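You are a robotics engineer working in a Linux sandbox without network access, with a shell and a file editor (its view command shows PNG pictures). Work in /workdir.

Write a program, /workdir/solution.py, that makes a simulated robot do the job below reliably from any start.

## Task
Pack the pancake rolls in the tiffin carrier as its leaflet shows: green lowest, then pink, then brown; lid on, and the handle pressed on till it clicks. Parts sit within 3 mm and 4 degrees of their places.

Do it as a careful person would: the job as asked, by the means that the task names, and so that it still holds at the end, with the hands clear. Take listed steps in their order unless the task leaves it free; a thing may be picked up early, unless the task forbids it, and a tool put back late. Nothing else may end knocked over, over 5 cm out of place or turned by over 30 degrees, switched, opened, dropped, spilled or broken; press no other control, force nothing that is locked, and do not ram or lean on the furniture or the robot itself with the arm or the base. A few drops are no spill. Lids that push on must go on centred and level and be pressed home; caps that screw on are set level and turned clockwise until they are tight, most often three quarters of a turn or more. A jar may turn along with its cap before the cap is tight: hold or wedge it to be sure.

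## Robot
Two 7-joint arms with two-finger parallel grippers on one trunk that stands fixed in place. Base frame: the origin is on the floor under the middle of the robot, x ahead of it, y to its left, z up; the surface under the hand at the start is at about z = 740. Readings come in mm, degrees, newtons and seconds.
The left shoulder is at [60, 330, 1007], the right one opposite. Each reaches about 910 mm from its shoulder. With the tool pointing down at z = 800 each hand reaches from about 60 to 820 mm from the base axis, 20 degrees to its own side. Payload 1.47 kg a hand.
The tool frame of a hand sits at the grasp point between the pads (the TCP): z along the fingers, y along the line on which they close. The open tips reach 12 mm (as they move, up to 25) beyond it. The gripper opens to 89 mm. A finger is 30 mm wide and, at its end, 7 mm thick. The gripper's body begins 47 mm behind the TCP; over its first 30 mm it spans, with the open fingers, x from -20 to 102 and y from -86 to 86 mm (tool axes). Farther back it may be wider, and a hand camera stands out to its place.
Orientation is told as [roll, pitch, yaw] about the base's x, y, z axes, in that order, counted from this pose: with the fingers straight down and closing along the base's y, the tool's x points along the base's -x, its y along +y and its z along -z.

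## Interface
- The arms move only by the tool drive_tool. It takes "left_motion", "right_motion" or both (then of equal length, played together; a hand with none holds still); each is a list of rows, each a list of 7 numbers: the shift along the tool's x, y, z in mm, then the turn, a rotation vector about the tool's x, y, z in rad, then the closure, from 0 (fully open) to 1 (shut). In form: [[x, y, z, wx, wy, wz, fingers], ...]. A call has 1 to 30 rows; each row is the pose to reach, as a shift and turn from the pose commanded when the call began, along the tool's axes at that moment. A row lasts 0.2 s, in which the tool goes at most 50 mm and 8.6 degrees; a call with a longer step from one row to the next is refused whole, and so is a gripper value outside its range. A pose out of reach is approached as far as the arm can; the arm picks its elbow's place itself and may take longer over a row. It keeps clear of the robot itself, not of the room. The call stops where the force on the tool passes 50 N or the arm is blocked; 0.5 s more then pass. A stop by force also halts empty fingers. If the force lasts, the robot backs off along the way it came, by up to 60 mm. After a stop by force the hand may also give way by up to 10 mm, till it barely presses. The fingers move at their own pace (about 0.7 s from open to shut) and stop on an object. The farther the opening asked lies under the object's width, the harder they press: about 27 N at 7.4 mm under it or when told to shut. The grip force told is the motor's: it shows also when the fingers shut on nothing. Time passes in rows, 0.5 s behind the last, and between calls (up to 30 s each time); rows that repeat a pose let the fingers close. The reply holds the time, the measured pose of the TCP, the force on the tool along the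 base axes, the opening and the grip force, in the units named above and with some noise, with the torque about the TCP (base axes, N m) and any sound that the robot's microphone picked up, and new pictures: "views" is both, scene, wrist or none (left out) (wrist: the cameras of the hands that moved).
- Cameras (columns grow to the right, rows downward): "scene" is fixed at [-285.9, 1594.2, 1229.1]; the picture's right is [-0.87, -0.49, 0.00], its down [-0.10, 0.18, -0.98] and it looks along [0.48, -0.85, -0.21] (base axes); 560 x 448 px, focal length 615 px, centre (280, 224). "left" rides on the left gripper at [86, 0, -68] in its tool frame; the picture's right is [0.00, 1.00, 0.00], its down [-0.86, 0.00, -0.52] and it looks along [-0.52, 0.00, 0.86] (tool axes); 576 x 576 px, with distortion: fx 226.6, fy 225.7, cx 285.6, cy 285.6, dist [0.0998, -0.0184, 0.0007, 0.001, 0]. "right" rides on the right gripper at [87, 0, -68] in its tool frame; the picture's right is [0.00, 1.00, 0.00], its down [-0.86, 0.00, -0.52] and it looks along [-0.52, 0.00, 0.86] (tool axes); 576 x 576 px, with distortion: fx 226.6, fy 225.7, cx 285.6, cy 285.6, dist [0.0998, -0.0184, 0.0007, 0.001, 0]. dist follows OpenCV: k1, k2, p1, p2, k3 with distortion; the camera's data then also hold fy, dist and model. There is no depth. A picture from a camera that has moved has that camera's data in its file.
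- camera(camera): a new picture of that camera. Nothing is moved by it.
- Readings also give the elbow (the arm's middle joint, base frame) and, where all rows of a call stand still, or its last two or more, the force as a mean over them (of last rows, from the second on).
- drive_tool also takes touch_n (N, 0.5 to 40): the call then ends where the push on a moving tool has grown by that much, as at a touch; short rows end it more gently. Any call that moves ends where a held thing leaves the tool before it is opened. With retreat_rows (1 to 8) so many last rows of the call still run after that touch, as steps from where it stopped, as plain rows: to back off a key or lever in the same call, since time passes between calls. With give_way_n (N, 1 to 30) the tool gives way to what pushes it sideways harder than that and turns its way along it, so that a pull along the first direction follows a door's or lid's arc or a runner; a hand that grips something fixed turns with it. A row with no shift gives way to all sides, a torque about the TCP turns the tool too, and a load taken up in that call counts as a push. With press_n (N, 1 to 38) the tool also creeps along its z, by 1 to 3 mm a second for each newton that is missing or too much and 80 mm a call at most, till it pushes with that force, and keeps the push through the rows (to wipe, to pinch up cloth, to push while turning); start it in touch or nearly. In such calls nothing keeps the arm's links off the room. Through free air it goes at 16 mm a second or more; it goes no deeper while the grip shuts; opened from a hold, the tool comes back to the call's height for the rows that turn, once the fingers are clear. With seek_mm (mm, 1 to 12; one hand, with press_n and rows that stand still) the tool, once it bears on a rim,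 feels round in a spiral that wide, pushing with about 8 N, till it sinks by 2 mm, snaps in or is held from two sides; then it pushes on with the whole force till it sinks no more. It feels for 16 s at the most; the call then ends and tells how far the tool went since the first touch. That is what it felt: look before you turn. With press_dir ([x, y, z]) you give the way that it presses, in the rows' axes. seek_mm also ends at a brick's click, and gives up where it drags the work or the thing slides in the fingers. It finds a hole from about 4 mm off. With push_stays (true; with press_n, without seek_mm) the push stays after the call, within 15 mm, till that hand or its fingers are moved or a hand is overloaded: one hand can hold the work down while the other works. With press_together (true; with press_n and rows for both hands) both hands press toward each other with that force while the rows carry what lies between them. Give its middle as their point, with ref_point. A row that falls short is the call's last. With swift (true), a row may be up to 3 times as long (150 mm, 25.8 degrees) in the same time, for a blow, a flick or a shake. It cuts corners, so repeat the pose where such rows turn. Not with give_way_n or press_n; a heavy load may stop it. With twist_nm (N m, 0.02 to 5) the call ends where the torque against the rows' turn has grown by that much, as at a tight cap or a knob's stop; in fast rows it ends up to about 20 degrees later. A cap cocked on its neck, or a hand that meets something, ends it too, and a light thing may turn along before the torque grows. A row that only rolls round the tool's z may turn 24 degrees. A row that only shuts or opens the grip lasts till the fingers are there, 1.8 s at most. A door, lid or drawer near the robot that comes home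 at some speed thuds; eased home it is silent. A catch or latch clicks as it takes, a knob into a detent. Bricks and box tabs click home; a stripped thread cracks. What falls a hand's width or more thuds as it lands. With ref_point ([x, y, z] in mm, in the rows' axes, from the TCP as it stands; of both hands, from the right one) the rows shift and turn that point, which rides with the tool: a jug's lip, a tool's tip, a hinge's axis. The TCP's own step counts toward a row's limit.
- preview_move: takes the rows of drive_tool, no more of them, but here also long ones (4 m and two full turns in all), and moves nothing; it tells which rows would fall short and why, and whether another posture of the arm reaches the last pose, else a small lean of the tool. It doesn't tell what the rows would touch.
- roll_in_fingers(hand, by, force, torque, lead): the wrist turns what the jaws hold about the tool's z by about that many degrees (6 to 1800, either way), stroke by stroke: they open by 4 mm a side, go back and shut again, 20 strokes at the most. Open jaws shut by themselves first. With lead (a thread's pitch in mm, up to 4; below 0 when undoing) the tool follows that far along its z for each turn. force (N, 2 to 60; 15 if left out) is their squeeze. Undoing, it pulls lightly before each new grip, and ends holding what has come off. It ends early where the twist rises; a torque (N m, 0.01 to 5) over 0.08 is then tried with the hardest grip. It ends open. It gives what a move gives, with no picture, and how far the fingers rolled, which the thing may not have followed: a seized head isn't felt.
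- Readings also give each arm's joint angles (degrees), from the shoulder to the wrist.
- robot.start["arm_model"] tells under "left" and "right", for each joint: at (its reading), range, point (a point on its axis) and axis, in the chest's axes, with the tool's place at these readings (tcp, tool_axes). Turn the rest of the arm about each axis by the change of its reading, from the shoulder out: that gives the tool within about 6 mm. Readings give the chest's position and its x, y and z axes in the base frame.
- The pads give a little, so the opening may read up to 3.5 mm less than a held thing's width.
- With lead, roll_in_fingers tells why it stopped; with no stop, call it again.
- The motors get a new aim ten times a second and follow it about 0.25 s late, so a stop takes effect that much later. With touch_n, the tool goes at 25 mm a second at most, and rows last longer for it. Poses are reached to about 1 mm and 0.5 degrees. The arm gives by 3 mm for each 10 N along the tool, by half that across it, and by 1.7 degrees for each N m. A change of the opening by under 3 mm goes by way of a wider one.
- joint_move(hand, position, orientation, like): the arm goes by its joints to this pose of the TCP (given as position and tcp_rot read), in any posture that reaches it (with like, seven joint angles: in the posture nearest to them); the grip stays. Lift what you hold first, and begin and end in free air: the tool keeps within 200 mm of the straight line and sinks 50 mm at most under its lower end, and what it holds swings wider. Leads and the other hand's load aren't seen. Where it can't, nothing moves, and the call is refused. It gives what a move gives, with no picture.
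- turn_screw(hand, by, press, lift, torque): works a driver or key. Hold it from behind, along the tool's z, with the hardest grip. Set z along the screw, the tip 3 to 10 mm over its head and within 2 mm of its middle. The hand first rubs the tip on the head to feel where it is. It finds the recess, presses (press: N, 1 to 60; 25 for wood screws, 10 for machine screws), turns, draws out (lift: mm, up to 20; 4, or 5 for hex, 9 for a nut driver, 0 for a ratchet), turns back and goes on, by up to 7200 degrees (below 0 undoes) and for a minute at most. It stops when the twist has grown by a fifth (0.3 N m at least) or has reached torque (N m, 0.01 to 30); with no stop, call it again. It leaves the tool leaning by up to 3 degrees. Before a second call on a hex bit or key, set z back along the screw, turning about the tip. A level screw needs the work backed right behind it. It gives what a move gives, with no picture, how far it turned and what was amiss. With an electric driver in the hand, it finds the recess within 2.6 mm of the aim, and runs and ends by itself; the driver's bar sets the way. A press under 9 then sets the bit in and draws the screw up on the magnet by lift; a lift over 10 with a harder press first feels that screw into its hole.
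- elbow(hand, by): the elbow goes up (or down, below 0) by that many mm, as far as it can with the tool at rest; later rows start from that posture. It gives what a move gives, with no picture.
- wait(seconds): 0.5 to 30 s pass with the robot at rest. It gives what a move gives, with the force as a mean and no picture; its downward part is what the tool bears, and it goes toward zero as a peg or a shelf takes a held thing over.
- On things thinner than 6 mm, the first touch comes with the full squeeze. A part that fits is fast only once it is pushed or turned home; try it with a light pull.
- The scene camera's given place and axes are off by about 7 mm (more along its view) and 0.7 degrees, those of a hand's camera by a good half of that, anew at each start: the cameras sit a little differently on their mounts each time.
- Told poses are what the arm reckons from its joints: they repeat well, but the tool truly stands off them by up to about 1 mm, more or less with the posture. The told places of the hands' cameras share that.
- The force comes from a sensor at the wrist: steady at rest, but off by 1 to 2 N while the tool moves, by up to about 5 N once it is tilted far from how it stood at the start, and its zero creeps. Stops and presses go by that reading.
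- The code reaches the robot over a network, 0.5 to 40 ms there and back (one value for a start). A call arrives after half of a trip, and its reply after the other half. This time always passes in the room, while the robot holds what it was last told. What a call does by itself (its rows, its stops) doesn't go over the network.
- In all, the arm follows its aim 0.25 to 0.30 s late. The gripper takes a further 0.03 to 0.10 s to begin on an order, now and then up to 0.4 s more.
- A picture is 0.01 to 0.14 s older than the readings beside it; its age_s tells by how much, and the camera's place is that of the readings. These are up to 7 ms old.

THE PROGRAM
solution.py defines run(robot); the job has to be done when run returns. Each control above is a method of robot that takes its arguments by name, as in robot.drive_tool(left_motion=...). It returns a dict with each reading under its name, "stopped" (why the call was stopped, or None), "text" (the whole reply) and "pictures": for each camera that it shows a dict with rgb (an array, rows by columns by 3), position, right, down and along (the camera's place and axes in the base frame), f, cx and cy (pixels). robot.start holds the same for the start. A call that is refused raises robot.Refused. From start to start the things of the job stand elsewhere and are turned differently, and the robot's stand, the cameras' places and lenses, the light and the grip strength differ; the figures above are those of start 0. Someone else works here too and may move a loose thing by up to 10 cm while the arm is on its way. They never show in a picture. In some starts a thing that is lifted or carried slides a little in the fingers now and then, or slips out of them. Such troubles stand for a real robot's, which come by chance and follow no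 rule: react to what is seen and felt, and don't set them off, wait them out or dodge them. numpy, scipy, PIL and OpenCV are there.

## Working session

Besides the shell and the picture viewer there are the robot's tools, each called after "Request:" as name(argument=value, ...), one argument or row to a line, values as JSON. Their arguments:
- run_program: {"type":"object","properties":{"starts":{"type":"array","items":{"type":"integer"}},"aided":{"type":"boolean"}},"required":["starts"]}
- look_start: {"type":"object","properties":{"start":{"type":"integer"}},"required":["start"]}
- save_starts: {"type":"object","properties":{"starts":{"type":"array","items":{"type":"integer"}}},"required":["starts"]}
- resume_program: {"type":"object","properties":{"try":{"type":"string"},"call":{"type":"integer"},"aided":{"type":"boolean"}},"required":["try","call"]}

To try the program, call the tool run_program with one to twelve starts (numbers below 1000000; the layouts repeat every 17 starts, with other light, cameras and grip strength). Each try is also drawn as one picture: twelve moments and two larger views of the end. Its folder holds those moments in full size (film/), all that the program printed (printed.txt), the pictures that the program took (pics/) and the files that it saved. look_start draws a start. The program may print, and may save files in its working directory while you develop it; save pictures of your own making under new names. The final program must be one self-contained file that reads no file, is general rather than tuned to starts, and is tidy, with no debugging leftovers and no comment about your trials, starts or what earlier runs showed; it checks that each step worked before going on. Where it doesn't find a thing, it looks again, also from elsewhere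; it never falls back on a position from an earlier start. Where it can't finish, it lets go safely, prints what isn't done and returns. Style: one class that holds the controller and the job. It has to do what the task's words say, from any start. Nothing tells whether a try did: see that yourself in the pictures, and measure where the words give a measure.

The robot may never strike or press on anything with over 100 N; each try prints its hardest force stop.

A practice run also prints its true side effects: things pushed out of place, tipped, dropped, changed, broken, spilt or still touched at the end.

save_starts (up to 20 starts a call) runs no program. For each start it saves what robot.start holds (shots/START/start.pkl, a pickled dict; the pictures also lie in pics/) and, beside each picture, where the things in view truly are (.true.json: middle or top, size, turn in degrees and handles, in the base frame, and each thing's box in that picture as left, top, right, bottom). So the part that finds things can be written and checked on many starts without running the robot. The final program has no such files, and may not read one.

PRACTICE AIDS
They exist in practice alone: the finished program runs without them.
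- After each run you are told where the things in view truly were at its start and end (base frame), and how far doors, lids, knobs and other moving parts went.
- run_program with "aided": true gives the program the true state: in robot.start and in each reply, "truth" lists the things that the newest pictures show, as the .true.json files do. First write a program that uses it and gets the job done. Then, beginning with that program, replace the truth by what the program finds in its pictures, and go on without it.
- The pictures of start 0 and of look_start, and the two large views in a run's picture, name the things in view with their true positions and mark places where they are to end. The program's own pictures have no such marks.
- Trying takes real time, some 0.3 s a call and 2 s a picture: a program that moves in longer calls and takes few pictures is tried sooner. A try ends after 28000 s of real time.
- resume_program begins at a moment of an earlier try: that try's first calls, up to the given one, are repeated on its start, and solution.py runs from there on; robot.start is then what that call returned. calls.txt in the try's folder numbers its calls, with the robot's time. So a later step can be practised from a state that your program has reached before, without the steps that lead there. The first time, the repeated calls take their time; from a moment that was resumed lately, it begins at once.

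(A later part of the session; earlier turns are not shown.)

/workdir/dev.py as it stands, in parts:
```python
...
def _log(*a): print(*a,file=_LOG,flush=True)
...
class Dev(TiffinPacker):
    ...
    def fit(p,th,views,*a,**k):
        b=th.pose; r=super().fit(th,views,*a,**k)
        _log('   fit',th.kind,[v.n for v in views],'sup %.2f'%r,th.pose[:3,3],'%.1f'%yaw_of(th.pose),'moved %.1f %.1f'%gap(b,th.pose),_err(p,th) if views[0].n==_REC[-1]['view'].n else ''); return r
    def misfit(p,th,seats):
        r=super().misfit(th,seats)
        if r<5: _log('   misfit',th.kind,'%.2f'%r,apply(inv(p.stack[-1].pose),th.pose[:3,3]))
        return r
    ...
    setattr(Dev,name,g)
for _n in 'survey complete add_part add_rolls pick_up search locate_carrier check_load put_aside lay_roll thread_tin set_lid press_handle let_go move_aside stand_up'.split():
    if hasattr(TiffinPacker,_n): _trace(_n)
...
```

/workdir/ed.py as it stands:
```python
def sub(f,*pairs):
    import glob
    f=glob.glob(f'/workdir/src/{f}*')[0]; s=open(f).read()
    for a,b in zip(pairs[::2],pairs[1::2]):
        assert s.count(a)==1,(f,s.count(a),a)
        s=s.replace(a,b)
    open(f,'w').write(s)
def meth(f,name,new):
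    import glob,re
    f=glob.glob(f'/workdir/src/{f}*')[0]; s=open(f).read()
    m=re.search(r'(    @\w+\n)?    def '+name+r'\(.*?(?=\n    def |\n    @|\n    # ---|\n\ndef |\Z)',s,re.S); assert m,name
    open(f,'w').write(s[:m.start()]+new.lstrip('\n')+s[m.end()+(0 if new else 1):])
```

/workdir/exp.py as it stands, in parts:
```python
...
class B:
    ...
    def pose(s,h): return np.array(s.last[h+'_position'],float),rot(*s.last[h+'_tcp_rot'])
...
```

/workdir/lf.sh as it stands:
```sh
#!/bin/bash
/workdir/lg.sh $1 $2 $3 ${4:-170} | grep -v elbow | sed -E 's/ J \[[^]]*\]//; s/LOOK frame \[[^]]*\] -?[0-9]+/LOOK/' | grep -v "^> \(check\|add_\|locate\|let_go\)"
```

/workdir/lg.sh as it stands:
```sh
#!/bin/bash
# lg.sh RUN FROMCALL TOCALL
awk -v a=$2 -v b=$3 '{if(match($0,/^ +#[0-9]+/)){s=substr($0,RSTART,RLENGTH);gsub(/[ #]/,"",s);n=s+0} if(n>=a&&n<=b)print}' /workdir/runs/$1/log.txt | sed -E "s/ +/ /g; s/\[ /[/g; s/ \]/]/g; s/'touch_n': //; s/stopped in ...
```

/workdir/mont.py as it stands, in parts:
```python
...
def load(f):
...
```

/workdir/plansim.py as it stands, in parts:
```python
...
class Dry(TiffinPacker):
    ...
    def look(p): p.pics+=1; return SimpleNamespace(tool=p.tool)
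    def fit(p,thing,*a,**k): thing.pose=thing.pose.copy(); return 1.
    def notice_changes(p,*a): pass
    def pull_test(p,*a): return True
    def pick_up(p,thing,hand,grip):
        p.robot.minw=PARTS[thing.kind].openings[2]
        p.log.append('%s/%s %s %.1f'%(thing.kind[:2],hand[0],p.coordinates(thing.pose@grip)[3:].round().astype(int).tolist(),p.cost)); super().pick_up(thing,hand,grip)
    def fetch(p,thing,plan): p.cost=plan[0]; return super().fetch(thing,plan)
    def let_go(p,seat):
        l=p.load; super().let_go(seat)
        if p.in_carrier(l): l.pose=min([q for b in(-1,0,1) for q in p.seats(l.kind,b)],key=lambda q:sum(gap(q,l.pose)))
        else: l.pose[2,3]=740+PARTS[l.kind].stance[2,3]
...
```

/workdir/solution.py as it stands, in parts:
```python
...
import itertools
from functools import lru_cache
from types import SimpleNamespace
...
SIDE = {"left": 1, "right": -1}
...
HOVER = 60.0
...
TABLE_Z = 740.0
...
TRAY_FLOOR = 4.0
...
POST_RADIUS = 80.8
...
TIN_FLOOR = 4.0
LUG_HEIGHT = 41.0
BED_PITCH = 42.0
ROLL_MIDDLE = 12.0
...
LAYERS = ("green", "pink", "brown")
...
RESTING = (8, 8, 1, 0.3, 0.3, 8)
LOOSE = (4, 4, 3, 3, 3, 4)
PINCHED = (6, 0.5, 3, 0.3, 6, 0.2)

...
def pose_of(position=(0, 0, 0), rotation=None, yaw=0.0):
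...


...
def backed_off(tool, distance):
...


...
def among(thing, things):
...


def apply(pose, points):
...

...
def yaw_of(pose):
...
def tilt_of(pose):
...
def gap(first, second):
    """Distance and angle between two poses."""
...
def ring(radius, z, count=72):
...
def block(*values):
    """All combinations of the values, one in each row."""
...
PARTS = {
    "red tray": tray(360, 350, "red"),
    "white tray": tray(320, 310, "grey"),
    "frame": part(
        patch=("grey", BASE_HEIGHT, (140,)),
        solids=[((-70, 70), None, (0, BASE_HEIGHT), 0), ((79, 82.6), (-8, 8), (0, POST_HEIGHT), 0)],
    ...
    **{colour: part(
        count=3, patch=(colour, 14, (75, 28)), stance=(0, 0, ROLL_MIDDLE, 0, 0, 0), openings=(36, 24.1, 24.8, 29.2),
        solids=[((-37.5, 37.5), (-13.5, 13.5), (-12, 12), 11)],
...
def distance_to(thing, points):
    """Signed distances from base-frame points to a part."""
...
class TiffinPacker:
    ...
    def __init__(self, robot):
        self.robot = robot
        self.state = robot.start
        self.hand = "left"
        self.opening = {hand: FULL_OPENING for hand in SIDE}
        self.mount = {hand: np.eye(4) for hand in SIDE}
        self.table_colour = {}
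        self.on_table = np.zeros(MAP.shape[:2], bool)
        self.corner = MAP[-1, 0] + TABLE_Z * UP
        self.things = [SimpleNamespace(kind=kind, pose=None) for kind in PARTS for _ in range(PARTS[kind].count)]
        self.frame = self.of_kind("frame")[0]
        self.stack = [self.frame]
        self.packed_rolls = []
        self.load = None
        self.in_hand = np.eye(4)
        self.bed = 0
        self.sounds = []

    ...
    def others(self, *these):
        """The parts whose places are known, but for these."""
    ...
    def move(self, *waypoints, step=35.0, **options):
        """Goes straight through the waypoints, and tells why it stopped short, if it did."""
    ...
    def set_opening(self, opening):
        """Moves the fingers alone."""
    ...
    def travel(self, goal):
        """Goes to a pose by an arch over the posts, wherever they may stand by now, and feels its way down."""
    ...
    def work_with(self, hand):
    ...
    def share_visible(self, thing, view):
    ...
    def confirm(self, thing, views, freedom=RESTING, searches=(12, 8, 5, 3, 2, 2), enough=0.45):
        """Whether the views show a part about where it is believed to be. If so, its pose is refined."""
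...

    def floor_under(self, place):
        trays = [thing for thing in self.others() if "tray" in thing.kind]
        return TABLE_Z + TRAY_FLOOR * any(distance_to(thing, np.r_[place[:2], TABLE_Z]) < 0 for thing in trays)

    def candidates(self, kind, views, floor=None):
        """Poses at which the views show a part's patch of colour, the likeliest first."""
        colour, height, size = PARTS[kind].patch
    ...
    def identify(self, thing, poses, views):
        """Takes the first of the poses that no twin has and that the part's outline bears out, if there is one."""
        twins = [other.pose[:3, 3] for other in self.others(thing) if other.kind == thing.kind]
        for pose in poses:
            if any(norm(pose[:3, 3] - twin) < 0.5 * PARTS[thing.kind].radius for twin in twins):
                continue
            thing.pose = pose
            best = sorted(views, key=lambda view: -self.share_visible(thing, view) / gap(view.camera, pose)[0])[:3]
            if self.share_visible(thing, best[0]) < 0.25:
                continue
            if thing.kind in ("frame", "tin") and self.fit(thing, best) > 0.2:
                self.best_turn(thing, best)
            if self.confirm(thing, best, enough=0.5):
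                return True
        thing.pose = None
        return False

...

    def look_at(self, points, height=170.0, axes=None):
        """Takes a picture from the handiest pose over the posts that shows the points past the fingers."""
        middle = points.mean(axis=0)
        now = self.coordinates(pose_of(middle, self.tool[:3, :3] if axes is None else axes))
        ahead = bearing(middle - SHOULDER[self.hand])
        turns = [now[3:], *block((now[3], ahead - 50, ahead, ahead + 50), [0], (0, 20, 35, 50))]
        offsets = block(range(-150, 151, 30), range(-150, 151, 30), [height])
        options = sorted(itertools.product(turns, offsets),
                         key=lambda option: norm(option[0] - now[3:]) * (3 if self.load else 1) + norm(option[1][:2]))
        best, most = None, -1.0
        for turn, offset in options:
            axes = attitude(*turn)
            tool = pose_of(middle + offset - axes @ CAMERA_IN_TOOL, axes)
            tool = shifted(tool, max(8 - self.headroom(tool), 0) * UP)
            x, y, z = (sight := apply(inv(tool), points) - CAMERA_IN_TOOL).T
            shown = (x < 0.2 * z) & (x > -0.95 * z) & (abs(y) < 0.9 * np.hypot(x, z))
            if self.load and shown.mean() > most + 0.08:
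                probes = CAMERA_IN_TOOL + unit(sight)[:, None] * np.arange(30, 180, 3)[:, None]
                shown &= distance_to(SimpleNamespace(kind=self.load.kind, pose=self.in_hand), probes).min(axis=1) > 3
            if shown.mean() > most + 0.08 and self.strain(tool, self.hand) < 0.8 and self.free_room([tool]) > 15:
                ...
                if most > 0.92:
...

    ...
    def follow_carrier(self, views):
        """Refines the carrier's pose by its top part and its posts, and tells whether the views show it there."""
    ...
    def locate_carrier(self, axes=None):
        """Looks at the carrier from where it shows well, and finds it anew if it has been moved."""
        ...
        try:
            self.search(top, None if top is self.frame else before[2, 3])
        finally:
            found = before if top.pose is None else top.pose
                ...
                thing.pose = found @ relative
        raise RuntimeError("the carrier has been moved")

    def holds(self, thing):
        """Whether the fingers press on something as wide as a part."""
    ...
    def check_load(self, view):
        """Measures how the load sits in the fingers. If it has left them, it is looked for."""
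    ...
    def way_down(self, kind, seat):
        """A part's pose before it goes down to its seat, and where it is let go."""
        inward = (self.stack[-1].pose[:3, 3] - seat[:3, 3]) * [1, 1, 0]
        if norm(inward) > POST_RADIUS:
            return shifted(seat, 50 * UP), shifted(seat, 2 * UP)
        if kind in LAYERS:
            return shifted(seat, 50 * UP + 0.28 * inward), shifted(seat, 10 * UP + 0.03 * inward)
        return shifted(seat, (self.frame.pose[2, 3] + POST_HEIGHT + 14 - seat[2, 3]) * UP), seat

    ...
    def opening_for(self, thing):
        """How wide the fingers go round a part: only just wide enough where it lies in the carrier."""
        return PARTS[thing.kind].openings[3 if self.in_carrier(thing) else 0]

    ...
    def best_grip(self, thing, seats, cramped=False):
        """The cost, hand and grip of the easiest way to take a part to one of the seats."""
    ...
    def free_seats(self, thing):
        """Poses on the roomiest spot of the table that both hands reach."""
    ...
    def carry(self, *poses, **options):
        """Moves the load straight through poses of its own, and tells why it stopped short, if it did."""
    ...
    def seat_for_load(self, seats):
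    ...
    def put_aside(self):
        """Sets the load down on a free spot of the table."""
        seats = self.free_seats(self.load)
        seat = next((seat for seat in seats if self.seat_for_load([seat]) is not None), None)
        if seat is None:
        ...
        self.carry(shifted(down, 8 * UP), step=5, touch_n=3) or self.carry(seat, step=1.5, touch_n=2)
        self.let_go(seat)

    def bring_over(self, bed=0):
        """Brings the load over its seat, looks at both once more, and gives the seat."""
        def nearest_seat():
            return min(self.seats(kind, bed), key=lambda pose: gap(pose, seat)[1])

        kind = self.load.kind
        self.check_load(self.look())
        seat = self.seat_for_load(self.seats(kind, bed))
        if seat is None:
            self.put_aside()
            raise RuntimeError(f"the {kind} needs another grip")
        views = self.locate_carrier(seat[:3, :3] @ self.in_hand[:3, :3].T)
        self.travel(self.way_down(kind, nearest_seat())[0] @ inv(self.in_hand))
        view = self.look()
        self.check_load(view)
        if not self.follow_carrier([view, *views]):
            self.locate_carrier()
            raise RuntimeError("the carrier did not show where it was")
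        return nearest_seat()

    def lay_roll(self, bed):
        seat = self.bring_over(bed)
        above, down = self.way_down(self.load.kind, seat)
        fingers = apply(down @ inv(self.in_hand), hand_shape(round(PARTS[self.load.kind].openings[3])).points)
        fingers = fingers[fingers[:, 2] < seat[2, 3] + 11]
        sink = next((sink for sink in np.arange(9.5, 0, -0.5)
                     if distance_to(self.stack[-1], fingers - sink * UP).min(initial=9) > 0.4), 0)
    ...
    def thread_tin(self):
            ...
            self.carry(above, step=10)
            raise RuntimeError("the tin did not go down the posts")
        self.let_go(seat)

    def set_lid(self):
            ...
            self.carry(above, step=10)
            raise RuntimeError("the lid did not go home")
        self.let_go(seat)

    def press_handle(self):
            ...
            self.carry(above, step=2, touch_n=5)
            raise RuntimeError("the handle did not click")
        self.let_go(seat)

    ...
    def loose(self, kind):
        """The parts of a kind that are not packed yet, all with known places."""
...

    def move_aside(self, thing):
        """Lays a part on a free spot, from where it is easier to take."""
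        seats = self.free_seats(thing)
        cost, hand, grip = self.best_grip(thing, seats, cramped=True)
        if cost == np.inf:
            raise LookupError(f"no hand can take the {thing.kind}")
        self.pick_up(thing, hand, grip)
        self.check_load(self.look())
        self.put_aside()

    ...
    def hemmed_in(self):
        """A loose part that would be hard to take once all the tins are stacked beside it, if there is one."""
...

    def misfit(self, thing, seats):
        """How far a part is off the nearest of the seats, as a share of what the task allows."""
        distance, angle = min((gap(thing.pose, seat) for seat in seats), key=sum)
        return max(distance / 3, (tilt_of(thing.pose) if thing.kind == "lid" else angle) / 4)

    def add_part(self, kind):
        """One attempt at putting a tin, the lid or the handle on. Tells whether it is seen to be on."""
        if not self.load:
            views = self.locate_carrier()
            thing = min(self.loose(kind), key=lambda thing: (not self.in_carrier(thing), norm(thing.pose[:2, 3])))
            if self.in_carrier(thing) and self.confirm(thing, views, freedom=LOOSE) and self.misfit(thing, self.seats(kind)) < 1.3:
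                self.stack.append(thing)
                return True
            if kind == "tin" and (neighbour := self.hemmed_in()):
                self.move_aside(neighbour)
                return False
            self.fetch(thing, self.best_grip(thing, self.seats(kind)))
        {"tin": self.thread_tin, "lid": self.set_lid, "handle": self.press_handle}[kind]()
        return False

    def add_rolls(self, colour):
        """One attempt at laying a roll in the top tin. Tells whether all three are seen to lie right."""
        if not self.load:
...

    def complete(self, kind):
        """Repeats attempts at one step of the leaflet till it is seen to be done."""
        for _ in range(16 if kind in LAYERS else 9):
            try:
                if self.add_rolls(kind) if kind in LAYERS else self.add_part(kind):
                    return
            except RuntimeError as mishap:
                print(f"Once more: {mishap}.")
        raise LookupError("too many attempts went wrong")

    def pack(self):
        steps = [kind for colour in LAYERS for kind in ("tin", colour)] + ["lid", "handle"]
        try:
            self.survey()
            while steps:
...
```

```bash
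cd /workdir && for s in 0 1 3 10 13; do echo S$s; ./lf.sh 013_start$s 70 300 | grep -A7 '{2} ' | grep -E '\{2\}|LOOK' | cut -c1-150;  grep -E "misfit green" runs/013_start$s/log.txt | tr -s ' ' | cut -c14- | tr '\n' ' '; echo; done; ./lf.sh 013_start1 122 140; ./lf.sh 013_start3 120 143
```

```text
S0
 #116 t204 l 13 {2} [481.3 92.9 790.8] [-18.3 21.7 176.3] F [0 -0.2 0.1] w 25.0 2.0 
 #120 LOOK gr(-42.1,-0.1,761|-1,0) ti(1.1,0.9,767|0,0)
 #139 t253 r 13 {2} [485 24.2 790.8] [18.7 23.9 -168.5] F [0.4 -0.6 -0.2] w 25.0 2.2 
 #144 LOOK gr(45.2,0.9,761|1,0) gr(-42.1,-0.1,761|-1,0) ti(1.1,0.9,767|0,0)
 #162 t300 l 15 {2} [481.4 58.9 785.6] [-0.3 12.2 -176.2] F [0.7 -0.1 -0.1] w 24.6 2.3 
 #166 LOOK gr(45.2,0.9,761|1,0) gr(-42.1,-0.1,761|-1,0) gr(1.1,1.9,761|0,0) ti(1.1,0.9,767|0,0)
 0.36 [-42.6 -0.9 16.2]  0.49 [43.4 -0.2 16.2]  0.56 [-43. -0.9 17. ]  0.50 [ 0.6 1.3 15.7]  0.68 [43.9 -0. 15.4]  0.38 [-42.7 -0.9 16.2] 
S1
 #90 t151 l 8 {2} [409.1 4.8 774.1] [14.5 10.3 177.4] F [0.3 0.2 -1] w 24.9 1.4 
 #95 LOOK 
 #154 t304 r 14 {2} [643.9 79.5 790.5] [19.7 28.4 -175.8] F [0.3 -2.4 0.3] w 24.9 1.9 
 #158 LOOK gr(41.3,-0.7,761|0,0) ti(0.0,0.0,767|0,0)
 #178 t353 l 14 {2} [651.7 148 790.9] [-18.7 25.4 166.5] F [0.1 0.7 -0.8] w 24.9 2.1 
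 #182 LOOK gr(41.3,-0.7,761|0,0) gr(-43.2,-0.5,761|-1,0) ti(0.0,0.0,767|0,0)
 #197 t392 l 15 {2} [651.3 113.2 785.2] [0.3 6 174.3] F [0.5 0.1 -0.6] w 24.3 1.0 
 #202 LOOK gr(-0.1,1.0,761|0,0) gr(41.3,-0.7,761|0,0) gr(-43.2,-0.5,761|-1,0) ti(0.0,0.0,767|0,0)
 0.28 [-41.4 0.6 15.9]  0.25 [42.7 -0.2 16.2]  0.37 [-41.1 0.5 16.4]  0.25 [42.7 0.1 16.1]  0.45 [-0.1 -0.7 16.1]  0.27 [-41.4 0.5 16.3] 
S3
 #111 t199 l 14 {2} [580.6 70.4 790.9] [18 17.5 87.1] F [0.1 -0.3 -0.6] w 24.9 1.3 
 #115 LOOK gr(-42.7,2.1,761|-1,0) ti(-0.1,1.0,767|-1,0)
 #165 t316 l 14 {2} [647.8 53.4 790.1] [18.6 23.7 -91.1] F [0 0.3 0.1] w 24.4 1.2 
 #170 LOOK gr(-42.7,2.1,761|-1,0) gr(43.4,0.0,761|0,0) ti(-0.1,1.0,767|-1,0)
 #187 t358 l 15 {2} [613.7 59.7 784.8] [0.1 9.2 -99.2] F [0.3 0 0.1] w 24.9 2.1 
 #191 LOOK gr(0.0,0.0,761|-1,0) gr(-42.7,2.1,761|-1,0) gr(43.4,0.0,761|0,0) ti(-0.1,1.0,767|-1,0)
 0.29 [-42.3 0.8 16.1]  0.26 [-42.2 0.7 16. ]  0.28 [-42.2 0.8 16. ]  0.58 [43.7 0.2 15.5]  0.35 [-42.4 1. 15.9]  0.23 [ 0.4 -0.5 15.9]  0.56 [43.7 -0. 16. ]  0.30 [-42.3 0.6 16.5] 
S10
 #120 t209 r 14 {2} [716 96.8 789.1] [-18.6 25.8 176.1] F [-0.2 -0.4 0.3] w 24.8 2.2 
 #124 LOOK gr(42.1,0.1,761|-1,0) ti(-1.1,-0.9,767|0,0)
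 #140 t252 r 14 {2} [720.2 27.8 789.9] [19.7 31.7 -165.8] F [0.1 -0.3 0] w 24.4 2.9 
 #144 LOOK gr(-44.2,-0.9,761|1,0) gr(42.1,0.1,761|-1,0) ti(-1.1,-0.9,767|0,0)
 #165 t301 l 14 {2} [718.9 61.5 785.6] [0 12.9 -176.1] F [0.4 -0.3 -0.6] w 24.8 2.2 
 #169 LOOK gr(-2.1,-1.9,761|0,0) gr(-44.2,-0.9,761|1,0) gr(42.1,0.1,761|-1,0) ti(-1.1,-0.9,767|0,0)
 0.53 [-43.5 -0.5 15.8]  0.54 [-43.5 -0.3 15.7]  0.39 [43.1 0.4 16.1]  0.48 [ 1.3 0.5 15.8]  0.91 [-43.5 -0.5 13.8]  0.65 [42.7 0.2 14.2] 
S13
 #118 t203 l 14 {2} [416.7 -3.4 791.6] [-18.9 25.8 167.3] F [-1.2 1.1 -1.6] w 25.2 1.7 
 #122 LOOK gr(-41.2,0.4,761|0,0) ti(1.0,0.1,767|0,0)
 #143 t254 r 13 {2} [410.9 -71.9 790.8] [18.6 23.6 -177.7] F [-0.7 -0.1 0] w 24.7 1.7 
 #147 LOOK gr(45.2,-0.1,761|1,0) gr(-41.2,0.4,761|0,0) ti(1.0,0.1,767|0,0)
 #171 t302 r 15 {2} [411.1 -37 784.4] [0.2 9.3 174.4] F [-0.5 0.1 0] w 24.4 2.1 
 #176 LOOK gr(2.0,0.2,761|-1,0) gr(45.2,-0.1,761|1,0) gr(-41.2,0.4,761|0,0) ti(1.0,0.1,767|0,0)
 0.21 [-42.6 0.1 16. ]  0.64 [43.9 -0.3 16. ]  0.46 [-42.5 0.3 17.2]  0.36 [ 1. 0.3 16.1]  0.58 [43.7 0.2 16. ]  0.44 [-42.4 0.5 17.1] 
 #122 t215 l 2 [543.9 -227.4 965.3] [18.4 24 160.8] F [0.6 0.5 -0.8] w 35.9 0.0 
 #123 t222 l 18 {3} [545.2 -226.5 829.8] [18.8 23.6 160.4] F [0.7 0.4 -0.7] w 35.9 0.1 
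 #124 LOOK ti(0.0,0.0,767|0,0)
 fit green [124] sup 0.89 [559.8 -261.3 755.8] -26.9 moved 1.2 0.4 err [0.8 0.7 -0.2] yaw 0.1 tilt 0.0/0
 #125 t225 l 14 {4} [560.5 -254.7 778.8] [18.4 23.9 160.6] F [0 -0.2 0.8] w 35.5 0.1 
 #126 t226 l 2 [560.3 -254.5 777.5] [18.3 23.9 160.6] F [0.5 0.5 -1] w 23.6 0.0 
 #127 t227 l 2 [560.4 -254.7 778.5] [18.4 23.9 160.6] F [0.3 0.2 -0.4] w 35.5 0.0 
 #128 t228 l 3 [545.5 -225.8 829.2] [19 23.7 160.5] F [0.7 0.5 -1] w 35.5 0.0 
!! pick_up RuntimeError('the fingers missed the green')
 #129 t232 l 9 [569.9 -59.4 970.5] [19 23.6 160.5] F [0.6 0.4 -0.7] w 35.5 0.1 
 #131 t235 l 6 [594.4 110.6 974.1] [18.9 23.6 160.4] F [0.5 0.1 -1.1] w 35.5 0.1 
 #132 LOOK ti(0.0,0.0,767|0,0)
 fit tin [132] sup 0.86 [652.1 113.3 745.5] 84.8 moved 0.2 0.0 err [0.1 1.3 1] yaw 0.8 tilt 0.0/0
 fit frame [132] sup 0.71 [651.6 112.7 741.2] 84.6 moved 0.8 0.7 err [-0.4 0.7 1.2] yaw 0.6 tilt 0.0/0
> pick_up green left [560.3 -254.1 777.9 -26.9 17 25]
 #133 t244 l 11 [546.2 -228 966] [18.5 23.9 160.7] F [0.3 0.2 -1] w 35.5 0.1 
 #134 t250 l 19 {3} [545 -228 830] [18.5 23.9 160.7] F [0.6 0.2 -0.8] w 35.5 0.0 
 #135 LOOK ti(0.0,0.0,767|0,0)
 fit green [135] sup 0.00 [559.8 -261.3 756] -26.9 moved 0.0 0.0 err [-60.2 -12.3 0] yaw 6.1 tilt 0.0/0
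 fit green [135] sup 0.00 [559.8 -261.3 756] -26.9 moved 0.0 0.0 err [-60.2 -12.3 0] yaw 6.1 tilt 0.0/0
> search green 
 #136 t256 l 23 [337.7 359.5 1046.1] [0.1 -0.3 -179.7] F [0.1 -0.3 -0.2] w 35.5 0.0 
 #137 t258 r 7 [502.2 -260.9 986.6] [0 20.1 -180] F [0.1 -1.5 0] w 88.7 0.1 
 #138 LOOK ti(0.0,0.0,767|0,0)
 fit green [138] sup 0.96 [619.9 -248.2 755.9] -33.3 moved 0.7 3.3 err [-0.1 0.8 -0.1] yaw -0.3 tilt 0.0/0
!! pick_up RuntimeError('the green has been moved')
 #139 t262 r 13 [594.9 112.8 955.2] [0.2 20.1 -179.9] F [0.3 -1.4 0] w 88.7 0.0 
 #140 LOOK ti(0.0,0.0,767|0,0)
 fit tin [140] sup 0.86 [652.6 112.9 745.4] 84.4 moved 0.7 0.4 err [0.6 0.8 0.9] yaw 0.4 tilt 0.0/0
 fit frame [140] sup 0.92 [652.5 112.8 741.1] 84.2 moved 0.1 0.0 err [0.5 0.8 1.1] yaw 0.2 tilt 0.0/0
> pick_up green right [619.6 -240.1 777.6 -33.3 17 31]
 #120 t214 l 5 [354.7 345.7 1042.7] [0.8 1.2 174.3] F [0.5 -0.1 0.3] w 29.7 0.1 
 #122 t216 l 2 [339.8 359.8 1047.4] [0 -0.1 179.9] F [0.5 -0.1 0.2] w 29.7 0.1 
 #123 t218 r 8 [359.8 -359.6 1019.5] [5.7 8.4 132.5] F [-0.2 0.2 0.5] w 35.6 0.1 
 #125 t223 r 17 [398.8 -358.1 965.7] [18.4 23.9 42.8] F [0 0.5 0.1] w 35.6 0.1 
 #126 t229 r 19 {3} [397.8 -357.1 825.7] [19 23.7 43] F [0.2 0.5 0] w 35.6 0.0 
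 #127 LOOK gr(-42.7,2.1,761|-1,0) ti(-0.1,1.0,767|-1,0)
 fit green [127] sup 0.88 [363.1 -355.1 752] -145.5 moved 0.9 0.5 err [0.1 -1.1 0] yaw -0.5 tilt 0.0/0
 #128 t233 r 13 {4} [368.6 -359.6 774.2] [18.5 23.9 42.3] F [0.2 0.6 0.5] w 35.6 0.0 
 #129 t234 r 2 [368.6 -359.5 774.3] [18.6 23.9 42.4] F [-0.1 0.6 0.5] w 24.9 2.7 
 #130 t236 r 6 [370.6 -358.8 823.7] [18.5 23.7 41.9] F [-0.1 0.4 0] w 23.5 0.1 ['stopped in row 6 (right hand): the held thing left the tool; 
> lay_roll 1 
 #131 LOOK gr(-42.7,2.1,761|-1,0) ti(-0.1,1.0,767|-1,0)
> search green 
 #132 t238 r 9 [411.2 -322 987.5] [0 19.8 34.2] F [-0.1 0.1 0.1] w 23.5 0.0 
 #133 LOOK gr(-42.7,2.1,761|-1,0) ti(-0.1,1.0,767|-1,0)
 fit green [133] sup 0.82 [364.6 -352.1 751.9] -146.7 moved 0.6 3.3 err [0.6 -1.1 -0.1] yaw -0.7 tilt 0.0/0
!! check_load RuntimeError('the green has left the hand')
 #135 t245 r 19 [559.7 78.3 965.8] [0.1 20 165.4] F [0.6 0.2 0.8] w 23.5 0.1 
 #136 LOOK gr(-42.7,2.1,761|-1,0) ti(-0.1,1.0,767|-1,0)
 fit tin [136] sup 0.89 [614.3 62.1 745.4] -8.8 moved 1.3 0.1 err [0.3 -1.9 0.9] yaw 0.2 tilt 0.0/0
 fit frame [136] sup 0.80 [613.9 61.8 740.4] -8.4 moved 0.5 0.0 err [-0.1 -1.2 0.4] yaw -0.4 tilt 0.0/0
 fit green [136] sup 0.99 [572.7 69.3 761.3] -99.0 moved 1.4 0.2 err [0.7 -1.7 0.3] yaw 0.0 tilt 0.0/0
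 misfit green 0.26 [-42.2 0.7 16]
> pick_up green right [370.5 -356.1 773.8 -146.7 17 25]
 #137 t252 r 21 [399.6 -355.8 966.4] [18.3 23.9 40.7] F [-0.1 0.6 0.1] w 35.6 0.0 
 #138 t258 r 19 {3} [400.4 -355.7 826.2] [18.8 23.8 41] F [-0.2 0.3 0.2] w 35.6 0.2 
 #139 LOOK gr(-42.7,2.1,761|-1,0) ti(-0.1,1.0,767|-1,0)
 fit green [139] sup 0.00 [364.6 -352.1 751.9] -146.7 moved 0.0 0.0 err [-35.4 -88.1 -0.1] yaw 0.3 tilt 0.0/0
 fit green [139] sup 0.00 [364.6 -352.1 751.9] -146.7 moved 0.0 0.0 err [-35.4 -88.1 -0.1] yaw 0.3 tilt 0.0/0
> search green 
 #140 t261 r 8 [412.8 -320.2 987] [0.2 20.1 33.3] F [0 0.1 0] w 35.6 0.0 
 #141 LOOK gr(-42.7,2.1,761|-1,0) ti(-0.1,1.0,767|-1,0)
 fit green [141] sup 0.79 [401 -263.5 752] -147.3 moved 1.8 2.7 err [0 -1.5 -0] yaw -0.3 tilt 0.0/0
!! pick_up RuntimeError('the green has been moved')
 #142 t266 r 19 [557.4 77.2 966.8] [0 19.9 165.5] F [0 -0.1 0.5] w 35.6 0.0 
 #143 LOOK gr(-42.7,2.1,761|-1,0) ti(-0.1,1.0,767|-1,0)
 fit tin [143] sup 0.89 [614.5 61.9 745.4] -8.8 moved 0.3 0.0 err [0.5 -2.1 0.9] yaw 0.2 tilt 0.0/0
 fit frame [143] sup 0.86 [614.2 61.6 740.3] -8.4 moved 0.4 0.1 err [0.2 -1.4 0.3] yaw -0.4 tilt 0.0/0
 fit green [143] sup 0.98 [572.9 69.1 761.4] -99.1 moved 0.3 0.1 err [0.9 -1.9 0.4] yaw -0.1 tilt 0.0/0
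 misfit green 0.28 [-42.2 0.8 16]
> pick_up green left [395.1 -259.4 773.8 32.7 17 25]
```

```bash
cd /workdir && export OMP_NUM_THREADS=1 OPENBLAS_NUM_THREADS=1 && python - <<'E'
from ed import *
sub('10','from functools import lru_cache','from functools import lru_cache, partial','PINCHED = ','FALLEN = (8, 8, 10, 0.5, 12, 8)\nPINCHED = ')
sub('20','(36, 24.1, 24.8, 29.2)','(36, 24.3, 24.8, 29.2)')
sub('30','        self.bed = 0\n','        self.errand = None\n        self.unchecked = None\n')
meth('50','floor_under','''
    def floor_under(self, place):
        """The height of the table or the tray at a place."""
        trays = [thing for thing in self.others() if "tray" in thing.kind]
        return TABLE_Z + TRAY_FLOOR * any(distance_to(thing, np.r_[place[:2], TABLE_Z]) < 0 for thing in trays)
''')
meth('60','search','''
    def whereabouts(self, thing, views):
        """Poses at which a lost part may be. A roll may also have fallen into the top tin."""
        top = self.stack[-1]
        if thing is top and top is not self.frame:
            return self.candidates(thing.kind, views, self.top_height)
        poses = self.candidates(thing.kind, views)
        if thing.kind in LAYERS and top.kind == "tin":
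            inside = self.candidates(thing.kind, views, top.pose[2, 3] + TIN_FLOOR + 3)
            poses = [pose for pose in inside if self.in_carrier(pose)] + poses
        return poses

    def search(self, thing):
        """Looks for a part that is not where it was believed to be: near there first, then all over the table."""
        places = [] if thing.pose is None else [np.r_[thing.pose[:2, 3], TABLE_Z]]
        places += sorted(block((430, 680), (-330, -100, 130, 400), [TABLE_Z]),
                         key=lambda place: norm(place - (places or [self.tool[:3, 3]])[0]))
        thing.pose = None
        for place in places:
            if not self.load and place[1] * SIDE[self.hand] < -300:
                self.work_with("left" if place[1] > 0 else "right")
            views = [self.look_at(place + ring(140, 0, 24), height=340)]
            if self.identify(thing, self.whereabouts(thing, views), views):
                views.append(self.look_at(apply(thing.pose, PARTS[thing.kind].corners), unlike=views[0]))
                self.confirm(thing, views, RESTING if among(thing, self.stack) else FALLEN)
                self.settle(thing)
                return views
        raise LookupError(f"the {thing.kind} is nowhere to be seen")

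    def settle(self, thing):
        """Puts a part that was measured to lie about flat on the table or a tray exactly so."""
        rest = self.floor_under(thing.pose[:3, 3]) + PARTS[thing.kind].stance[2, 3]
        if max(abs(thing.pose[2, 3] - rest), np.radians(tilt_of(thing.pose)) * PARTS[thing.kind].radius) < 2.5:
            thing.pose = pose_of(np.r_[thing.pose[:2, 3], rest], yaw=yaw_of(thing.pose))

    def missing_near(self, thing, view):
        """The loose parts around a part that a view ought to show and does not."""
        near = [other for other in self.others(thing) if PARTS[other.kind].openings
                and not self.in_carrier(other.pose) and gap(other.pose, thing.pose)[0] < 230]
        missing = []
        for other in near:
            believed = other.pose
            if self.share_visible(other, view) > 0.6 and not self.confirm(other, [view], enough=0.25):
                missing.append(other)
            other.pose = believed
        return missing
''')
sub('60','''        if thing is top and top is not self.frame:
            return self.candidates(thing.kind, views, self.top_height)
''','''        if thing is top and top is not self.frame:
            return self.candidates(thing.kind, views, last_seen[2, 3])
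''','def whereabouts(self, thing, views):','def whereabouts(self, thing, last_seen, views):','self.whereabouts(thing, views)','self.whereabouts(thing, last_seen, views)',
'''        thing.pose = None
        for place''','''        last_seen, thing.pose = thing.pose, None
        for place''',
'def look_at(self, points, height=170.0, axes=None):','def look_at(self, points, height=170.0, axes=None, unlike=None):',
'''        options = sorted(itertools.product(turns, offsets),
''','''        if unlike:
            offsets = offsets[norm((middle + offsets - unlike.camera[:3, 3])[:, :2], axis=1) > 100]
        options = sorted(itertools.product(turns, offsets),
''',
'''            self.search(top, None if top is self.frame else before[2, 3])
''','''            return self.search(top)
''','''        raise RuntimeError("the carrier has been moved")
''','')
meth('70','settle','')
meth('70','in_carrier','''
    def in_carrier(self, pose):
        return norm((pose - self.frame.pose)[:2, 3]) < POST_RADIUS - 15
''')
sub('70','self.in_carrier(thing)','self.in_carrier(thing.pose)','0.03 * inward','0.052 * inward','if norm(inward) > POST_RADIUS:','if not self.in_carrier(seat):')
meth('70','pick_up','''
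    def pick_up(self, thing, hand, grip, errand):
        """Takes a part, after a last look at it from right above. The errand is what is to be done with it."""
        self.work_with(hand)
        self.opening[hand] = self.opening_for(thing)
        self.travel(backed_off(thing.pose @ grip, HOVER))
        believed, above, view = thing.pose, self.tool, self.look()
        seen = self.confirm(thing, [view], searches=(18, 12, 8, 5, 3, 2))
        missing = self.missing_near(thing, view) if seen else [thing]
        for other in missing:
            self.search(other)
        if missing or gap(believed, thing.pose)[0] > 10:
            raise RuntimeError(f"something has been moved at the {thing.kind}")
        self.settle(thing)
        tool = thing.pose @ grip
        if self.move(backed_off(tool, 35), tool, step=5, touch_n=3) and gap(self.tool, tool)[0] > 3:
            self.move(above)
            raise RuntimeError(f"the fingers met something beside the {thing.kind}")
        self.set_opening(PARTS[thing.kind].openings[1])
        if not self.holds(thing):
            self.set_opening(self.opening_for(thing))
            self.move(above)
            self.search(thing)
            raise RuntimeError(f"the fingers missed the {thing.kind}")
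        self.load, self.in_hand, self.errand = thing, inv(grip), errand
        self.carry(self.way_down(thing.kind, thing.pose)[0], step=12)
''')
sub('70','''        seats = self.free_seats(self.load)
''','''        self.check_load(self.look())
        seats = self.free_seats(self.load)
''')
meth('70','bring_over','''
    def bring_over(self, bed=0):
        """Brings the load over its seat, looks at both once more, and gives the seat."""
        def chosen_seat():
            seat = self.seat_for_load(self.seats(kind, bed))
            if seat is None:
                self.errand = self.put_aside
                raise RuntimeError(f"the {kind} needs another grip")
            return seat

        kind = self.load.kind
        self.check_load(self.look())
        views = self.locate_carrier((chosen_seat() @ inv(self.in_hand))[:3, :3])
        planned = chosen_seat()
        self.travel(self.way_down(kind, planned)[0] @ inv(self.in_hand))
        view = self.look()
        self.check_load(view)
        if not (self.still_there(self.stack[-1], view) and self.follow_carrier([view, *views])):
            raise RuntimeError("the carrier has been moved")
        return min(self.seats(kind, bed), key=lambda seat: gap(seat, planned)[1])

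    def leave_on_carrier(self, seat):
        self.unchecked = self.load
        self.stack.append(self.load)
        self.let_go(seat)
''')
meth('60','missing_near','''
    def still_there(self, thing, view):
        """False if a view ought to show a part and does not."""
        believed = thing.pose
        there = self.share_visible(thing, view) < 0.3 or self.confirm(thing, [view], enough=0.25)
        there, thing.pose = there and gap(believed, thing.pose)[0] < 8, believed
        return there

    def missing_near(self, thing, view):
        """The loose parts around a part that a view shows to have gone."""
        return [other for other in self.others(thing) if PARTS[other.kind].openings
                and not self.in_carrier(other.pose) and gap(other.pose, thing.pose)[0] < 230
                and self.share_visible(other, view) > 0.6 and not self.still_there(other, view)]
''')
for m in ("the tin did not go down the posts","the lid did not go home","the handle did not click"):
    sub('70',m+'")\n        self.let_go(seat)',m+'")\n        self.leave_on_carrier(seat)')
meth('80','move_aside','''
    def move_aside(self, thing):
        """Takes a part to lay it on a free spot, where it is out of the way and easier to take."""
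        cost, hand, grip = self.best_grip(thing, self.free_seats(thing), cramped=True)
        if cost == np.inf:
            raise LookupError(f"no hand can take the {thing.kind}")
        self.pick_up(thing, hand, grip, self.put_aside)
''')
meth('80','fetch','''
    def fetch(self, thing, plan, errand):
        """Picks a part up as planned. Where no grip would get it to its seat, it is laid elsewhere first."""
        cost, hand, grip = plan
        if cost < np.inf:
            self.pick_up(thing, hand, grip, errand)
        else:
            self.move_aside(thing)
''')
meth('80','misfit','''
    def misfit(self, thing, seats):
        """How far a part is off the nearest of the seats, as a share of what the task allows."""
        seat = min(seats, key=lambda seat: gap(thing.pose, seat)[1])
        angle = tilt_of(thing.pose) if thing.kind == "lid" else gap(thing.pose, seat)[1]
        return max(norm((thing.pose - seat)[:2, 3]) / 3, angle / 4)
''')
meth('80','add_part','''
    def add_part(self, kind):
        """Tells whether a tin, the lid or the handle is seen to be on. If not, one is fetched."""
        self.locate_carrier()
        if self.unchecked:
            thing, self.unchecked = self.stack.pop(), None
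            if kind == "handle" or self.misfit(thing, self.seats(kind)) < 1.1:
                self.stack.append(thing)
                return True
        thing = min(self.loose(kind), key=lambda thing: (not self.in_carrier(thing.pose), norm(thing.pose[:2, 3])))
        if kind == "tin" and (neighbour := self.hemmed_in()):
            self.move_aside(neighbour)
        else:
            errand = {"tin": self.thread_tin, "lid": self.set_lid, "handle": self.press_handle}[kind]
            self.fetch(thing, self.best_grip(thing, self.seats(kind)), errand)
        return False
''')
meth('80','add_rolls','''
    def bedded(self, colour):
        """Looks into the top tin, and gives the rolls that lie right there by their beds."""
        views = self.locate_carrier()
        inside, right = [roll for roll in self.loose(colour) if self.in_carrier(roll.pose)], {}
        for roll in inside:
            seen = self.confirm(roll, views)
            misfit, bed = min((self.misfit(roll, self.seats(colour, bed)), bed) for bed in BEDS)
            if not seen or misfit > 2:
                self.search(roll)
            elif misfit < (1.0 if bed and len(inside) == len(BEDS) else 0.8):
                right[bed] = roll
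        return right

    def add_rolls(self, colour):
        """Tells whether three rolls are seen to lie right in the top tin. If not, one is fetched."""
        right = self.bedded(colour)
        beds = [bed for bed in BEDS if bed not in right]
        rolls = [roll for roll in self.loose(colour) if not among(roll, right.values())]
        if not beds:
            self.packed_rolls += right.values()
        elif 0 in right:
            self.move_aside(right[0])
        else:
            plans = {(index, bed): self.best_grip(roll, self.seats(colour, bed))
                     for index, roll in enumerate(rolls) for bed in beds}
            first = min(itertools.permutations(range(len(rolls))), key=lambda order: (
                not self.in_carrier(rolls[order[0]].pose), sum(min(plans[pair][0], 30) for pair in zip(order, beds))))[0]
            self.fetch(rolls[first], plans[first, beds[0]], partial(self.lay_roll, beds[0]))
        return not beds
''')
meth('80','complete','''
    def complete(self, kind):
        """Works at one step of the leaflet till it is seen to be done."""
        step, rounds = (self.add_rolls, 24) if kind in LAYERS else (self.add_part, 16)
        for _ in range(rounds):
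            try:
                if self.load:
                    self.errand()
                elif step(kind):
                    return
            except RuntimeError as mishap:
                print(f"Once more: {mishap}.")
        raise LookupError("too many attempts went wrong")
''')
sub('10','BED_PITCH = 42.0','BEDS, BED_PITCH = (-1, 1, 0), 42.0')
s=open('plansim.py').read().replace('def pick_up(p,thing,hand,grip):','def pick_up(p,thing,hand,grip,e):').replace('super().pick_up(thing,hand,grip)','super().pick_up(thing,hand,grip,e)').replace('fetch(p,thing,plan)','fetch(p,thing,plan,e)').replace('fetch(thing,plan)','fetch(thing,plan,e)').replace('def notice_changes(p,*a): pass','def still_there(p,*a): return True\n    def missing_near(p,*a): return []')
open('plansim.py','w').write(s)
s=open('dev.py').read().replace("    def misfit(p,th,seats):","""    def still_there(p,th,v):
        p.quiet=[]; r=super().still_there(th,v); q=p.quiet; p.quiet=None
        if q and (not r or max(q)<.5): _log('   still_there',th.kind,r,np.round(q,2).tolist())
        return r
    quiet=None
    def misfit(p,th,seats):""").replace("""r=super().fit(th,views,*a,**k)
""","""r=super().fit(th,views,*a,**k)
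        if p.quiet is not None: p.quiet.append(float(r)); return r
""")
open('dev.py','w').write(s)
E
python plansim.py 4 && cat src/*.py dev.py > solution.py
```

```text
start 4 [655. 120.] -90
Traceback (most recent call last):
  File "/workdir/plansim.py", line 55, in <module>
    print('start',s,p.frame.pose[:2,3],round(yaw_of(p.frame.pose))); p.pack(); print('  ',' | '.join(p.log).replace(', ',',')); print('   pics',p.pics,'calls',p.robot.n,'t %.0f'%(time.time()-t0),flush=True); Q=np.array(p.robot.Q); print('   ',Q.min(0).round().astype(int),Q.max(0).round().astype(int),'elbows',p.robot.ne)
                                                                     ~~~~~~^^
  File "<string>", line 1299, in pack
  File "<string>", line 1287, in complete
  File "<string>", line 1107, in put_aside
  File "/workdir/plansim.py", line 50, in let_go
    if p.in_carrier(l): l.pose=min([q for b in(-1,0,1) for q in p.seats(l.kind,b)],key=lambda q:sum(gap(q,l.pose)))
       ~~~~~~~~~~~~^^^
  File "<string>", line 1019, in in_carrier
TypeError: unsupported operand type(s) for -: 'types.SimpleNamespace' and 'float'
```

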